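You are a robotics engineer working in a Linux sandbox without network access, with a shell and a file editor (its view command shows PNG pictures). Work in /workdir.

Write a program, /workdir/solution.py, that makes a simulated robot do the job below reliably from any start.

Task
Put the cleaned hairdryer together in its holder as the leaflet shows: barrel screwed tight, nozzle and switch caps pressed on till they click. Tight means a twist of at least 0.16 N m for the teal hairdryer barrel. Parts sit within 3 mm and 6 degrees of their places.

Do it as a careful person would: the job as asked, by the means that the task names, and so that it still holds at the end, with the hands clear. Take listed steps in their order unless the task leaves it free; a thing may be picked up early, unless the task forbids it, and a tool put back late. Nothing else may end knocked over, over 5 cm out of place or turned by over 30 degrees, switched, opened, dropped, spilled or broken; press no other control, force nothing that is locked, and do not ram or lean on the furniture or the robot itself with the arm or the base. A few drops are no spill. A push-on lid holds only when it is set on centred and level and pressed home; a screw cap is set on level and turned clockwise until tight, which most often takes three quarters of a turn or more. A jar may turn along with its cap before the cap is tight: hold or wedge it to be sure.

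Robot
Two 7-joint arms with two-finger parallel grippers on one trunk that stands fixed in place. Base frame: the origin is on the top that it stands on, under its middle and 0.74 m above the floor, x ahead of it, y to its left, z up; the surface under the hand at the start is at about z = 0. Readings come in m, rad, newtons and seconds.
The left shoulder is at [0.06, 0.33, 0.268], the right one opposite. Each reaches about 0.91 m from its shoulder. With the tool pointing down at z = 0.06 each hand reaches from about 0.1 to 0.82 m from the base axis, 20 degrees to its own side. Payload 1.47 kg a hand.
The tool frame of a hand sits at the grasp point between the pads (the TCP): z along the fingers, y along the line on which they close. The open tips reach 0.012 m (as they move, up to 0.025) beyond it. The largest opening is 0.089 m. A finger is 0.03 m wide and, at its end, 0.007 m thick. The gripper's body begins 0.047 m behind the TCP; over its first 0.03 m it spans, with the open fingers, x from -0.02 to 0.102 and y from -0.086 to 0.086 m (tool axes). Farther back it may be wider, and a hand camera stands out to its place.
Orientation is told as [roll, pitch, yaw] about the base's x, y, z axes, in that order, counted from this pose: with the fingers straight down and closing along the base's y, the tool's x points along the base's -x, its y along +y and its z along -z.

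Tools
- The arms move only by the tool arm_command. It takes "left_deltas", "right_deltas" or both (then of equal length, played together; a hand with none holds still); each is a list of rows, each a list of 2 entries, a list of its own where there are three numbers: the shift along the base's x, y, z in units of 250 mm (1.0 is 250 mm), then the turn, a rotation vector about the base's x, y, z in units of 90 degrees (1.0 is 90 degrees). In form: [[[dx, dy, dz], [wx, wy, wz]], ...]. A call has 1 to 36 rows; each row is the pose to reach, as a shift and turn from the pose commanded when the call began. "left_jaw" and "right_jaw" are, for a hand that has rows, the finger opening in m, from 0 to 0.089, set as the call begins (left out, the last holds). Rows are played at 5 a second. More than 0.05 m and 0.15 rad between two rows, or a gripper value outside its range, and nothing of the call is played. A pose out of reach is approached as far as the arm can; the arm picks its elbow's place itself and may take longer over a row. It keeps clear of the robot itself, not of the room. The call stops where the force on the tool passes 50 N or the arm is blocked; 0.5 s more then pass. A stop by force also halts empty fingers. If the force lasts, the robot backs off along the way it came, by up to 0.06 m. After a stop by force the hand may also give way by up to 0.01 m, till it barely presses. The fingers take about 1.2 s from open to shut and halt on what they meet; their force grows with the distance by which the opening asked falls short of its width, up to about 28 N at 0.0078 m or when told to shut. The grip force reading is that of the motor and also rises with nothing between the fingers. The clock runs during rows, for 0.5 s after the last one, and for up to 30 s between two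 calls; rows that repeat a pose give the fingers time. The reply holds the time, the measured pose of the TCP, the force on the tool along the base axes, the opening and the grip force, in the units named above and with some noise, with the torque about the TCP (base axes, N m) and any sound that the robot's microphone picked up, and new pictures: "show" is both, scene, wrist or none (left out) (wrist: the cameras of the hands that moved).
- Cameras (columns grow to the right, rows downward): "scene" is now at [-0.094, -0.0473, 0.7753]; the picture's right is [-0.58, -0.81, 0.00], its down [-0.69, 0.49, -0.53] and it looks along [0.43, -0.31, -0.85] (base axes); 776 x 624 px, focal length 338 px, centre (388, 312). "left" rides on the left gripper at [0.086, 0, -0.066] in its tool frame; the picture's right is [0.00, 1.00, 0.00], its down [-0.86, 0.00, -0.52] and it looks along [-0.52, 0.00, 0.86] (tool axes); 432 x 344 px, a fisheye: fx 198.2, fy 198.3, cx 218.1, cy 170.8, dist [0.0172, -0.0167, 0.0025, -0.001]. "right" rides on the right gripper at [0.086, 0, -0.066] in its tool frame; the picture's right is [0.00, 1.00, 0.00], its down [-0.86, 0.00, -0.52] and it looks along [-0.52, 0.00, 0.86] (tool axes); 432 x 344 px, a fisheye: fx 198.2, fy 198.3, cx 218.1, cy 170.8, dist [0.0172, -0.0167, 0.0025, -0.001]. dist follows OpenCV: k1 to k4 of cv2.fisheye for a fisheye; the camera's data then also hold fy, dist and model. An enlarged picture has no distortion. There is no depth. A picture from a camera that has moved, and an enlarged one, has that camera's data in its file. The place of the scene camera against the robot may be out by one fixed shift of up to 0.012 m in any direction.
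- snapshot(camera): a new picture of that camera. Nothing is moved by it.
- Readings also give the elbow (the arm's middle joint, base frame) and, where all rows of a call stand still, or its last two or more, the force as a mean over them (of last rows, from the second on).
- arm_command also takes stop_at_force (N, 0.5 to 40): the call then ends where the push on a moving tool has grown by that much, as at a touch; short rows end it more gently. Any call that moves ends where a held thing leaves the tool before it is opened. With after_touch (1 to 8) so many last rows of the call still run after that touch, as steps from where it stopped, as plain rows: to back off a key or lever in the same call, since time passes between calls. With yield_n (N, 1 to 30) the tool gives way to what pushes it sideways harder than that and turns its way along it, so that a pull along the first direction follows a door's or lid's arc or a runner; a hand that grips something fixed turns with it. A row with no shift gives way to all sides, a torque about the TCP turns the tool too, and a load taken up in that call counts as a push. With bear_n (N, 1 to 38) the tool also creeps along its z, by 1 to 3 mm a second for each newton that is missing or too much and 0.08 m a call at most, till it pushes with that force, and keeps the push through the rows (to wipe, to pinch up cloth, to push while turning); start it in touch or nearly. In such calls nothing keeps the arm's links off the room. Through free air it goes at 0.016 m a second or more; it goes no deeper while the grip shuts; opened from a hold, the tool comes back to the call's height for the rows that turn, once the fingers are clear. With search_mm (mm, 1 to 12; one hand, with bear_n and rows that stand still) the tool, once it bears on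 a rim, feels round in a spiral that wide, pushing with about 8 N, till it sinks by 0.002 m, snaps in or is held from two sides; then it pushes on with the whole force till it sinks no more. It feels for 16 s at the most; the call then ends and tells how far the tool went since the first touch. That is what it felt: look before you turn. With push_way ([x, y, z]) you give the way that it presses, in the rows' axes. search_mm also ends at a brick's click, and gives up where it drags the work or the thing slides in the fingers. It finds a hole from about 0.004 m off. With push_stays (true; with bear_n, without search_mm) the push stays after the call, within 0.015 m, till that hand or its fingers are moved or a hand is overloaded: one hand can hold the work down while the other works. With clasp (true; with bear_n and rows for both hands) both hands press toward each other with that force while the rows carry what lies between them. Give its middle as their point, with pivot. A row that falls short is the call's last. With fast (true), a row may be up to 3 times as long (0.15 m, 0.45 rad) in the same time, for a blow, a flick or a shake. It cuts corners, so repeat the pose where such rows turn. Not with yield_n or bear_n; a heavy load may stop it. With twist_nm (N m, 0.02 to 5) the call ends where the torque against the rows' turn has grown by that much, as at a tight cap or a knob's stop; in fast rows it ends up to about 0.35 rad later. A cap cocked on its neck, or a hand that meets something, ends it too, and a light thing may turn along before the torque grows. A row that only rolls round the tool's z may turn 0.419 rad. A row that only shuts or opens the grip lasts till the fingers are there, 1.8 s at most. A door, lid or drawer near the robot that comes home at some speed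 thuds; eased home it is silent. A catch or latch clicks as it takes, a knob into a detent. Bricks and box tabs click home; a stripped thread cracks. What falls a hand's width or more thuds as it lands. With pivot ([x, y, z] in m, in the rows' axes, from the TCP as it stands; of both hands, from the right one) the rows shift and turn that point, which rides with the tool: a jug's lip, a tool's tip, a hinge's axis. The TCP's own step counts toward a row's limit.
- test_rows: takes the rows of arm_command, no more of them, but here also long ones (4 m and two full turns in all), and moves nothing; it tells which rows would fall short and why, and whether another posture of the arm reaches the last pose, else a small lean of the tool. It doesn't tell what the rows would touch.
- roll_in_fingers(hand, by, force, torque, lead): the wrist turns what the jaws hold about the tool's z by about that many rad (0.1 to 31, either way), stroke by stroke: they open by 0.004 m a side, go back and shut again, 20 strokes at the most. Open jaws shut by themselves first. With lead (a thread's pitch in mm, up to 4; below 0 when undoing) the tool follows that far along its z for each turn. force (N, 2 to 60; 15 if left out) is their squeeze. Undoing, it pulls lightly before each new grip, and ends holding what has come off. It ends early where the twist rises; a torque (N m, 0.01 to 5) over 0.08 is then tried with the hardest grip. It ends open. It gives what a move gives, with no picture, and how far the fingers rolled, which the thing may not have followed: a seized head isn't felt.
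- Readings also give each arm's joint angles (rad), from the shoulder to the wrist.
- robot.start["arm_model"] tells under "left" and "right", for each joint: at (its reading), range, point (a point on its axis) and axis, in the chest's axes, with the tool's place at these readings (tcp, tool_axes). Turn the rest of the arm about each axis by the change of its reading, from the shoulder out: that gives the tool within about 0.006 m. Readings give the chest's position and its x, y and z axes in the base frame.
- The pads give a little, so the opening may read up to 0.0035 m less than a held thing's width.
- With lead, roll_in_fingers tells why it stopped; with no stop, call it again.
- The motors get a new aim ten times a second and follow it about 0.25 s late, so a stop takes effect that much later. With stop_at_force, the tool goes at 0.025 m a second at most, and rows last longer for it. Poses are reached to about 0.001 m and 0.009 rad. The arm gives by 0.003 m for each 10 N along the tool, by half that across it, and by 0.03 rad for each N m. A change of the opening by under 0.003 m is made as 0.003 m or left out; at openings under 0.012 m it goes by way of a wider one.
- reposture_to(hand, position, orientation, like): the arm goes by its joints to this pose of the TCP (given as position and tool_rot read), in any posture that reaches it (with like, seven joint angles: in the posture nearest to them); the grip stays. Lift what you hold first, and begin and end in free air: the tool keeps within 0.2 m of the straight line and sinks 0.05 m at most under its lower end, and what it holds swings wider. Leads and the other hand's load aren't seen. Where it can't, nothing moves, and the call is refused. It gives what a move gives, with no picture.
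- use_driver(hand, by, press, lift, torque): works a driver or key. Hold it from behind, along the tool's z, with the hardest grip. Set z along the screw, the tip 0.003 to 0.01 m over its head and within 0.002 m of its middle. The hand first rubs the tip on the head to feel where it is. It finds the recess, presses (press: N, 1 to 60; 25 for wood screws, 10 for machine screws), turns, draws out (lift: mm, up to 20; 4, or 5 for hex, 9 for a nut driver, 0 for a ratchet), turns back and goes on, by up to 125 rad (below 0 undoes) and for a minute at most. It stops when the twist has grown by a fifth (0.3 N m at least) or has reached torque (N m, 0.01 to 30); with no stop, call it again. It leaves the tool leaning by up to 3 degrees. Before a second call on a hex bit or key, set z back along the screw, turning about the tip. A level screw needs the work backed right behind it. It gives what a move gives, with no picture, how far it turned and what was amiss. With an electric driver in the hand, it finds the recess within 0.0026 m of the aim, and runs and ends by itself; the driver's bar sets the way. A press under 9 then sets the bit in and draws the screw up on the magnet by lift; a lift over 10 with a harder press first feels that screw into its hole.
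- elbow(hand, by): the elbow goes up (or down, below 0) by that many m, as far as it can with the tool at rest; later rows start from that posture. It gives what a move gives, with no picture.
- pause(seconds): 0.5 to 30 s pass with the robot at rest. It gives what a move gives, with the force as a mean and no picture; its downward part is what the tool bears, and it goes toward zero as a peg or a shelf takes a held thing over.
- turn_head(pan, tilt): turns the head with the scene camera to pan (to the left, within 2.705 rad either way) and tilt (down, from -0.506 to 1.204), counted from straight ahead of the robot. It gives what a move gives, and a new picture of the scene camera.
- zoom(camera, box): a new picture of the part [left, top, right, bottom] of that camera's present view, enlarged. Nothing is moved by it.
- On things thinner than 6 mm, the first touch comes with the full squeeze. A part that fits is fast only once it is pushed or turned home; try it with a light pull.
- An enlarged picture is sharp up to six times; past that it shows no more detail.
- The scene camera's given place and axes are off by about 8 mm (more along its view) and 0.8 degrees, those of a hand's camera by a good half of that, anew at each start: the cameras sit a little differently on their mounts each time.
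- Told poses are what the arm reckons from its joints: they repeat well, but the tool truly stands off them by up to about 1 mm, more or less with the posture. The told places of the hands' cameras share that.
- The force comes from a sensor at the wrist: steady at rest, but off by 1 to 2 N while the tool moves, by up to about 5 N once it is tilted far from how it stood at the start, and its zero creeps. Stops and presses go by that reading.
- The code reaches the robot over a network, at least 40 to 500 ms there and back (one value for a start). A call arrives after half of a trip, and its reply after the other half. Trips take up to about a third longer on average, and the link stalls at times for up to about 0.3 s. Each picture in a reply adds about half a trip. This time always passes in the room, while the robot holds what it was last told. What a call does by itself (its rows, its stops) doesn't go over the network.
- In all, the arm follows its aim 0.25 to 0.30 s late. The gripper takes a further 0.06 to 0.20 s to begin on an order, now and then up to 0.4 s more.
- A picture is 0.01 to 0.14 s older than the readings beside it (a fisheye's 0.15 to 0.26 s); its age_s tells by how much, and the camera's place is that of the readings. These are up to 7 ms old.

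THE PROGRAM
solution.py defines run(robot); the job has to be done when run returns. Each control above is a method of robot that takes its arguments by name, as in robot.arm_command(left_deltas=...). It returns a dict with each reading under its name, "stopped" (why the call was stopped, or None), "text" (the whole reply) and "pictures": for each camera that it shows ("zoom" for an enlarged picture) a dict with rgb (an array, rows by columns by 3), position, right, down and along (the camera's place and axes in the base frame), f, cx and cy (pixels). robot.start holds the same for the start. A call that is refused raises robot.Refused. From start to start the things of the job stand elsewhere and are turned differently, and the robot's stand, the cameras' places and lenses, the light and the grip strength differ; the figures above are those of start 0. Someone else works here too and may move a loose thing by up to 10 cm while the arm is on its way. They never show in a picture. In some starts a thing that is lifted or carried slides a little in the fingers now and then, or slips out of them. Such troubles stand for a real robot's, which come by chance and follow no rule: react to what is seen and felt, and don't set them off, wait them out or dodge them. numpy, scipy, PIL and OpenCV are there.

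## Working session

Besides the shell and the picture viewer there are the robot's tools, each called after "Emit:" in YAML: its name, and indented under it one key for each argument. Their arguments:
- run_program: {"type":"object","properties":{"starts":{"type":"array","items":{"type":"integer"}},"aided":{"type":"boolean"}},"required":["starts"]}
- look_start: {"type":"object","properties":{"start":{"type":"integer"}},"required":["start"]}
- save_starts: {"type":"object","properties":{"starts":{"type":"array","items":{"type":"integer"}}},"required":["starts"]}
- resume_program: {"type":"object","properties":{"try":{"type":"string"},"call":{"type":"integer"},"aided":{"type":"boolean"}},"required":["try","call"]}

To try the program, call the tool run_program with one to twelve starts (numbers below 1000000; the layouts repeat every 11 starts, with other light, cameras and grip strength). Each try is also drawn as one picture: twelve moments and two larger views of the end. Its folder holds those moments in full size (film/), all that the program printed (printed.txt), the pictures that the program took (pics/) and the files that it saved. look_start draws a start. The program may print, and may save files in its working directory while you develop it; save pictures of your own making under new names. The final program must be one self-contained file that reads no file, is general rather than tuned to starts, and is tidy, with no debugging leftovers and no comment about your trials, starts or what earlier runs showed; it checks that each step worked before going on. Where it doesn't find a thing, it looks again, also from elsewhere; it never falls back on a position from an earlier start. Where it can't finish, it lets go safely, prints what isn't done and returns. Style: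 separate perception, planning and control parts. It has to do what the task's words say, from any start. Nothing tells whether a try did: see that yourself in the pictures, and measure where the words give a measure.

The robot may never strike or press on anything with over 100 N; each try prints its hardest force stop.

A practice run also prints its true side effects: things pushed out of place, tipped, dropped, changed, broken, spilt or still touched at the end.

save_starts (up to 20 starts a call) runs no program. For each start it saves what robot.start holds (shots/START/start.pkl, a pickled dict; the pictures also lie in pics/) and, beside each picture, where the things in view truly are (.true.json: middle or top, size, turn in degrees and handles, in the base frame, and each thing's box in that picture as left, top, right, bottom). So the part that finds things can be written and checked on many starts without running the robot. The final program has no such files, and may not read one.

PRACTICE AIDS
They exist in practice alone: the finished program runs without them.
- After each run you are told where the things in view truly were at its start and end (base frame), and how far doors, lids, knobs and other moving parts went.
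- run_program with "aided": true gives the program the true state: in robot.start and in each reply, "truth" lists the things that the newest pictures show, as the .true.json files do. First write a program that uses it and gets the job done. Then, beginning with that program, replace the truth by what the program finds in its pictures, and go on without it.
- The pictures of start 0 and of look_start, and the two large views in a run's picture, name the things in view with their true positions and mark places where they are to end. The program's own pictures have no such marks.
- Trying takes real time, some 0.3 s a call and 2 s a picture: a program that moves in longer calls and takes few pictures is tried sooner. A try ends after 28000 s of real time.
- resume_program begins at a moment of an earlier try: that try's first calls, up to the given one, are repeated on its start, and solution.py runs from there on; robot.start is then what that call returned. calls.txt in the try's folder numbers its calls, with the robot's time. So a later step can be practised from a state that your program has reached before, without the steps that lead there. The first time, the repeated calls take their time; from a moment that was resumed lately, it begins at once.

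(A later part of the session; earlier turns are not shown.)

```bash
cd /workdir; ls; wc -l src/*
```

```text
__pycache__
dev
pics
runs
shots
solution.py
src
src_022
src_025
src_027
start0
   121 src/a_base.py
   312 src/b_shapes.py
   472 src/c_vision.py
   142 src/d_scene.py
   413 src/e_plan.py
   161 src/f_arm.py
   171 src/g_scout.py
   177 src/h_hand.py
   127 src/i_job.py
  2096 total
```

```bash
cd /workdir; cat src/a_base.py src/b_shapes.py
```

```text
"""Puts the hairdryer together in its holder, in the order that its leaflet shows.

The parts are found, and their poses measured, by laying edge models of them over the pictures of the right
hand's camera. The right arm does all the work; the left one is swung out of the way.
Lengths are in mm and angles in rad. A pose is a 4 x 4 matrix, in the base frame unless its name says otherwise.
"""
from collections import Counter
from dataclasses import dataclass, field, replace
from functools import cached_property, lru_cache, partial
from itertools import islice, product, takewhile

import cv2
import numpy as np
from scipy.ndimage import maximum_filter, uniform_filter
from scipy.spatial.transform import Rotation

# ======================================================================================================================
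# Geometry
# ======================================================================================================================

DEG = np.pi / 180
UP = np.array([0.0, 0.0, 1.0])


def shift(x, y, z):
    pose = np.eye(4)
    pose[:3, 3] = x, y, z
    return pose


def turn(x, y, z):
    """The pose that turns by the rotation vector (x, y, z)."""
    pose = np.eye(4)
    pose[:3, :3] = cv2.Rodrigues(np.array([x, y, z], float))[0]
    return pose


def inverse(pose):
    return np.linalg.inv(pose)


def apply(pose, points):
    return np.asarray(points) @ pose[:3, :3].T + pose[:3, 3]


def place_of(pose):
    return pose[:3, 3]


def moved(pose, by):
    return shift(*by) @ pose


def at_height(pose, z):
    return moved(pose, UP * (z - pose[2, 3]))


def turn_between(start, end):
    """The rotation vector, about the base's axes, that takes one orientation to the other."""
    return Rotation.from_matrix(end[:3, :3] @ start[:3, :3].T).as_rotvec()


def distance(start, end):
    """How far apart two poses are, with turns counted at the length of a finger."""
    return max(np.linalg.norm(place_of(end) - place_of(start)), 60 * np.linalg.norm(turn_between(start, end)))


def wrapped(angle):
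    return (angle + np.pi) % (2 * np.pi) - np.pi


def bearing(vector):
    return float(np.arctan2(vector[1], vector[0]))


def toward(angle):
    return np.array([np.cos(angle), np.sin(angle), 0.0])


def tilt_of(pose):
    return float(np.arccos(np.clip(pose[2, 2], -1, 1)))


def apart(a, b):
    """The distance between two places, seen from above."""
    return float(np.hypot(a[0] - b[0], a[1] - b[1]))


def thinned(points, size=4.0):
    return points[np.unique(np.round(points / size), axis=0, return_index=True)[1]]


def tool_pose(place, heading, lean=0.0):
    """Fingers down, the camera's side facing `heading` and lowered by `lean`; the fingers close level."""
    return shift(*place) @ turn(0, 0, heading) @ turn(0, lean, 0) @ turn(np.pi, 0, 0)


def heading_of(tool):
    return bearing(tool[:3, 1]) + np.pi / 2


def lean_of(tool):
    return float(np.arctan2(-tool[2, 0], -tool[2, 2]))


def straight(start, end, step=45.0, swing=0.14):
    """Poses on the straight way from `start` (left out) to `end`."""
    way, rotation = place_of(end) - place_of(start), turn_between(start, end)
    count = max(1, int(np.ceil(max(np.linalg.norm(way) / step, np.linalg.norm(rotation) / swing))))
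    poses = []
    for share in np.arange(1, count + 1) / count:
        pose = turn(*rotation * share) @ start
        pose[:3, 3] = place_of(start) + way * share
        poses.append(pose)
    return poses


def through(corners, step=45.0, swing=0.14):
    return [pose for a, b in zip(corners, corners[1:]) for pose in straight(a, b, step, swing)]


# ======================================================================================================================
# Models of the things
# ======================================================================================================================

SAMPLING = 3.5  # between the samples on a model's edges


def unit(vectors):
    return vectors / np.maximum(np.linalg.norm(vectors, axis=-1, keepdims=True), 1e-9)


def edge_samples(starts, ends, left, right, sharp):
    """Rows of (point, direction, normal of either face, is it sharp) along straight edges."""
    starts, ends, left, right = (np.reshape(a, (-1, 3)) for a in np.broadcast_arrays(starts, ends, left, right))
    count = max(1, round(np.linalg.norm(ends - starts, axis=1).mean() / SAMPLING))
    rest = np.c_[unit(ends - starts), left, right, np.full(len(starts), float(sharp))]
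    return np.vstack([np.c_[starts + (ends - starts) * (i + 0.5) / count, rest] for i in range(count)])


def drawn(corners, normal=UP):
    """Edge samples of a line that is drawn on a flat face."""
    return np.vstack([edge_samples(np.array(a, float), np.array(b, float), normal, normal, True)
                      for a, b in zip(corners, corners[1:])])


def rectangle(x, y, z, length, width):
    return drawn([(x + a * length / 2, y + b * width / 2, z) for a, b in ((1, 1), (-1, 1), (-1, -1), (1, -1), (1, 1))])


def circle(radius, z, count=12, x=0.0, y=0.0):
    return np.array([toward(a) * radius + (x, y, z) for a in np.linspace(0, 2 * np.pi, count, endpoint=False)])


def ring(radius, z, normal=UP, x=0.0, y=0.0):
    corners = circle(radius, z, max(8, round(2 * np.pi * radius / SAMPLING / 1.4)), x, y)
    return drawn([*corners, corners[0]], normal)


class Turned:
    """A solid round about z. Its profile of (radius, z, is it a sharp edge) runs outward, up the outside, and inward.

    `squash` lists (z, ratio) where the section is narrower in y; a `power` above 2 squares the section off.
    """

    def __init__(self, profile, at=None, squash=((0, 1),), power=2):
        self.profile, self.squash, self.power = np.array(profile, float), np.array(squash, float).T, power
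        self.at = np.eye(4) if at is None else at
        heights = self.profile[:, 1]
        self.outside = self.profile[np.flatnonzero(heights == heights.min())[-1]:np.argmax(heights) + 1]

    def contains(self, points, slack):
        x, y, z = np.moveaxis(apply(inverse(self.at), points), -1, 0)
        radii, heights = self.outside[:, 0], self.outside[:, 1]
        reach = (np.abs(x) ** self.power + np.abs(y / np.interp(z, *self.squash)) ** self.power) ** (1 / self.power)
        bore, floor, _ = self.profile[-1]
        hollow = (reach < bore - slack) & (z > floor + slack) & (floor < heights[-1])
        within = (reach < np.interp(z, heights, radii) + slack) & (z > heights[0] - slack) & (z < heights[-1] + slack)
        return within & ~hollow

    def edges(self):
        count = 4 * max(6, round(self.profile[:, 0].max() * np.pi / 2 / SAMPLING))
        angle = np.linspace(0, 2 * np.pi, count, endpoint=False)

        def rims(angles):
            x, y = np.cos(angles), np.sin(angles)
            scale = (np.abs(x) ** self.power + np.abs(y) ** self.power) ** (-1 / self.power)
            rows = [(0, self.profile[0, 1], 0), *self.profile, (0, self.profile[-1, 1], 0)]
            return apply(self.at, [np.c_[r * scale * x, r * scale * y * np.interp(z, *self.squash), z + 0 * x]
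                                   for r, z, _ in rows])

        rim = rims(angle)
        around = rims(angle + 1e-3) - rims(angle - 1e-3)
        normal = unit(np.cross(around[1:] + around[:-1], rim[1:] - rim[:-1]))
        before, after = unit(normal + np.roll(normal, 1, 1)), unit(normal + np.roll(normal, -1, 1))
        level = [np.c_[rim[i], unit(around[i]), normal[i - 1], normal[i], np.full(count, sharp)]
                 for i, sharp in enumerate(self.profile[:, 2], 1)]
        walls = [edge_samples(rim[i], rim[i + 1], before[i], after[i], False) for i in range(1, len(rim) - 2)]
        return np.vstack(level + walls)


class Prism:
    """A convex outline of (x, z) corners, listed counter-clockwise and drawn out from -y to y."""

    def __init__(self, corners, y, at=None):
        self.corners, self.y, self.at = np.insert(np.array(corners, float), 1, 0, axis=1), y, np.eye(4) if at is None else at
        self.normals = unit(np.cross((0, 1, 0), np.roll(self.corners, -1, 0) - self.corners))

    def contains(self, points, slack):
        local = apply(inverse(self.at), points)
        beyond = local @ self.normals.T - (self.corners * self.normals).sum(1)
        return np.all(beyond < slack, axis=-1) & (np.abs(local[..., 1]) < self.y + slack)

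    def edges(self):
        corners, normals, side = apply(self.at, self.corners), self.normals @ self.at[:3, :3].T, self.at[:3, 1]
        rows = []
        for i, corner in enumerate(corners):
            rows.append(edge_samples(corner - side * self.y, corner + side * self.y, normals[i - 1], normals[i], True))
            rows += [edge_samples(corners[i - 1] + out * self.y, corner + out * self.y, normals[i - 1], out, True)
                     for out in (side, -side)]
        return np.vstack(rows)


def block(x0, x1, y, z0, z1, at=None):
    return Prism([(x0, z0), (x1, z0), (x1, z1), (x0, z1)], y, at)


@dataclass(eq=False)
class Shape:
    """What a thing is made of and looks like, in its own frame: z up from the middle of its foot."""
    name: str
    solids: list
    lines: list = field(default_factory=list)  # edges that are not those of its solids
    colours: dict = field(default_factory=dict)  # colour: points on the surface that have it
    extras: list = field(default_factory=list)  # solids whose edges are too faint to measure by
    period: float = 0.0  # the turn about z after which it looks the same; 0 for a round thing
    rests: tuple = ((0, 0),)  # how it may lie on a flat top: its tilt, and its turn about its own z, in degrees

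    @cached_property
    def edges(self):
        return np.vstack([solid.edges() for solid in self.solids] + self.lines)

    @cached_property
    def face_offsets(self):
        return (self.edges[:, 6:12].reshape(-1, 2, 3) * self.edges[:, None, :3]).sum(2)

    @cached_property
    def points(self):
        """Points all over its surface."""
        return thinned(np.vstack([solid.edges()[:, :3] for solid in self.solids + self.extras]), 3)

    @cached_property
    def middle(self):
        return (self.points.min(0) + self.points.max(0)) / 2

    @cached_property
    def radius(self):
        return float(np.linalg.norm(self.points - self.middle, axis=1).max())

    @cached_property
    def height(self):
        return float(max(solid.edges()[:, 2].max() for solid in self.solids))

    def contains(self, points, slack=0.0):
        inside = np.zeros(len(points), bool)
        near = np.linalg.norm(points - self.middle, axis=1) < self.radius + abs(slack) + SAMPLING
        if near.any():
            inside[near] = np.any([solid.contains(points[near], slack) for solid in self.solids + self.extras], axis=0)
        return inside


@dataclass(eq=False)
class Body:
    """A shape at a pose."""
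    shape: Shape
    pose: np.ndarray

    @property
    def place(self):
        return place_of(self.pose)

    @property
    def middle(self):
        return apply(self.pose, self.shape.middle)

    @property
    def points(self):
        return apply(self.pose, self.shape.points)

    def contains(self, points, slack=0.0):
        return self.shape.contains(apply(inverse(self.pose), points), slack)


class Relief:
    """How high some bodies reach over each place of the table, once they are widened by `margin`."""

    CELL, CELLS = 2.5, 800  # its middle is the origin

    def __init__(self, bodies, margin=0):
        heights = np.zeros((self.CELLS, self.CELLS), np.float32)
        for body in bodies:
            box = zip(body.points.min(0) - 1, body.points.max(0) + 1)
            grid = np.mgrid[[slice(low, high, 2) for low, high in box]].reshape(3, -1).T
            filling = np.vstack([grid[body.contains(grid)], body.points])
            np.maximum.at(heights, self.cells(filling), filling[:, 2])
        self.heights = maximum_filter(heights, 2 * int(margin / self.CELL) + 1)

    def cells(self, points):
        return tuple(np.clip(points[..., i] / self.CELL + self.CELLS / 2, 0, self.CELLS - 1).astype(int) for i in (0, 1))

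    def height(self, places):
        return self.heights[self.cells(places)]

    def gaps(self, points):
        """How far the points are over it."""
        return points[..., 2] - self.height(points)


def wall(radius, low, high, count=12):
    return np.vstack([circle(radius, z, count) for z in np.linspace(low, high, 3)])


def patch(x, y, z, length, width):
    return np.array([(x + a * length / 2, y + b * width / 2, z) for a in (-1, 0, 1) for b in (-1, 1)])


def post(inner, outer, width, at):
    """A post of the holder, with its lead-in."""
    return Prism([(inner, PLATE_Z), (outer, PLATE_Z), (outer, 35.3), (inner + 3.1, 35.3), (inner, 30.2)], width / 2, at)


STEM_X = {"red": 62.3, "blue": 98.3}  # the switches on the housing's handle
PATCH_Z = 30.0
PLATE_Z = 12.0
ALONG_X = turn(0, np.pi / 2, 0)

HOLDER = Shape(
    "holder",
    [block(-59.6, 159.6, 49.8, 0, 11)] + [post(34.1, 46, 13.6, turn(0, 0, a * DEG)) for a in (60, -60, 135, -135)]
    + [post(17, 28, 15.2, shift(128.2, 0, 0) @ turn(0, 0, a * DEG)) for a in (90, -90)],
    lines=[ring(3.8, 13, UP, x, y) for x in (-48.4, 148.4) for y in (-38.5, 38.5)],
    colours={"grey": np.vstack([patch(x, 0, PLATE_Z, 50, w) for x in (-20, 50, 120) for w in (20, 70)])},
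    period=2 * np.pi)

HOUSING = Shape(
    "housing",
    [Turned([(33, 0, 0), (33, 43.5, 1), (29.1, 43.5, 0), (29.1, 53.5, 1), (27.1, 53.5, 1), (27.1, 3.5, 0)]),
     Turned([(14, 28, 0), (14, 139, 0), (10.3, 142, 0)], shift(0, 0, 14) @ ALONG_X, squash=((0, 1.12),), power=5.5)],
    lines=[rectangle(x, 0, PATCH_Z, 26.2, 18.4) for x in STEM_X.values()],
    extras=[Turned([(9, 142, 0), (8, 156, 0)], shift(0, 0, 14) @ ALONG_X)]
    + [Turned([(3, PATCH_Z, 0), (3, 38, 0)], shift(x, 0, 0)) for x in STEM_X.values()],
    colours={"teal": np.vstack([wall(33, 10, 38, 8), patch(126, 0, 28, 16, 18)]),
             **{colour: patch(x, 0, PATCH_Z, 20, 13) for colour, x in STEM_X.items()}},
    period=2 * np.pi)

FILTER = Shape(
    "filter",
    [Turned([(25.5, 0, 0), (25.5, 4.4, 1), (22.55, 4.4, 1), (6.5, 4.4, 1), (6.5, 19.4, 0), (5.5, 20.9, 0)])],
    colours={"pale": np.vstack([circle(24, 4.4), circle(2, 21, 4)]), "grey": circle(16, 4.4)},
    rests=((0, 0), (140.5, 0)))

MOTOR = Shape(
    "motor", [Turned([(22.45, 0, 1), (25.5, 0, 0), (25.5, 28.4, 1), (22.45, 28.4, 1), (13.7, 28.4, 0), (13.7, 41.7, 1), (13.7, 45.6, 1),
                      (13.7, 60.4, 0), (11.55, 64.7, 1)])],
    colours={"black": np.vstack([wall(25.4, 6, 22), circle(24, 28)]), "steel": circle(6, 65)},
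    rests=((0, 0), (90, 0), (108.3, 0)))

COIL = Shape(
    "coil",
    [Turned([(14.7, 0, 1), (17.5, 0, 0), (18.2, 1, 1), (18.2, 16.5, 1), (15, 16.5, 0)])]
    + [Prism([(-18.2, 17), (18.2, 17), (18.2, 62), (15.5, 68), (-15.5, 68), (-18.2, 62)], 0.6, turn(0, 0, a * DEG))
       for a in (0, 60, 120)],
    colours={"copper": wall(17.7, 26, 54)}, extras=[Turned([(17.7, 21, 0), (17.7, 58, 0)])], period=60 * DEG, rests=((0, 0), (90, 0), (90, 30)))

SLEEVE = Shape(
    "sleeve", [Turned([(19.4, 0, 1), (21.1, 0, 1), (21.1, 91, 1), (19.4, 91, 1), (19.4, 85, 0)])],
    colours={"beige": wall(21.1, 20, 75)}, rests=((0, 0), (90, 0)))

BARREL = Shape(
    "barrel",
    [Turned([(29.5, 0, 1), (32, 0, 1), (32.2, 2, 0), (32.4, 6.5, 1), (32.7, 12, 0), (31.7, 19, 0), (29.9, 26, 0), (27.9, 32, 0),
             (26.3, 40, 0), (26.1, 50, 0), (25.4, 70, 0), (25.1, 89.5, 1), (22.2, 89.5, 0), (22.2, 104.7, 1),
             (19.5, 104.7, 1), (19.5, 98, 0)])],
    colours={"teal": np.vstack([circle(r, z) for r, z in ((31.7, 19), (26.3, 40), (25.4, 70), (22.2, 98))])},
    rests=((0, 0), (95.6, 0)))

GRILLE = Shape(
    "grille",
    [Turned([(15.95, 0, 1), (17.6, 0, 1), (18.3, 6.2, 0), (22.1, 6.2, 1), (22.1, 15.4, 1), (15.95, 15.4, 1),
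             (15.95, -1, 0)])],
    lines=[ring(radius, z, face) for radius in (7.8, 10.9, 12.3) for z, face in ((15.4, UP), (13.8, -UP))],
    colours={"steel": np.vstack([circle(19, 15.5), circle(1, 15.5, 3), circle(16.8, -0.1, 6), circle(20, 6.1, 6)])},
    rests=((0, 0), (90, 0), (180, 0)))

NOZZLE = Shape(
    "nozzle", [Turned([(23, 0, 1), (26, 0, 1), (26, 25.7, 0), (29, 62, 1), (27, 62.01, 1), (27, 60, 0)],
                      squash=((25.7, 1), (62, 0.224), (62.01, 0.17)))],
    colours={"black": np.vstack([wall(26, 5, 24), circle(1, 45) * (27.6, 15.5, 1)])}, period=np.pi,
    rests=((0, 0), (118.2, 90), (90, 90)))

CAPS = {colour: Shape(
    colour + " cap", [Turned([(3.7, 0, 1), (8, 0, 1), (8, 12.2, 0), (6.7, 13.8, 0)])],
    colours={colour: np.vstack([circle(4, 14, 6), circle(8, 7, 8)])},
    rests=((0, 0), (96, 0), (180, 0))) for colour in STEM_X}

PARTS = [HOUSING, FILTER, MOTOR, COIL, SLEEVE, BARREL, GRILLE, NOZZLE, *CAPS.values()]

BASES = {"right": np.array([60.0, -330.0, 0.0]), "left": np.array([60.0, 330.0, 0.0])}
STAND = Body(Shape("robot's mast and bases", [Turned([(radius, 0, 0), (radius, 330, 0)], shift(*place)) for place, radius in (
    ((0, 0, 0), 55), (BASES["right"], 65), (BASES["left"], 65))]), np.eye(4))

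FULLY_OPEN = 89.0


def fingertips(opening):
    """How far the fingertips reach beyond the tool's origin: they swing on links as the gripper shuts."""
    return 12 + 55 * (np.sqrt(1 - (0.644 - (FULLY_OPEN - opening) / 110) ** 2) - 0.765)


@lru_cache(maxsize=256)
def gripper(opening):
    """The gripper, its camera and the wrist in the tool's frame, for an opening in whole mm."""
    tip, half = fingertips(opening), opening / 2
    widest = min(half + 45, 86)
    knuckle = [(half, -70), (widest, -70), (widest, -45), (half + 17, tip - 42), (half, tip - 42)]
    fingers = [solid for at in (turn(0, 0, np.pi / 2), turn(0, 0, -np.pi / 2)) for solid in (
        block(half, half + 7, 15, tip - 42, tip, at), block(half, half + 13, 8, tip - 42, tip - 9, at),
        Prism(knuckle, 14, at))]
    return Shape("gripper", fingers + [
        block(-23, 23, 52, -80, -47), block(-38, 38, 52, -165, -78), block(-58, -33, 25, -128, -85),
        block(70, 103, 22, -105, -72), Turned([(50, -290, 0), (50, -200, 0), (40, -195, 0), (40, -160, 0)])])
```

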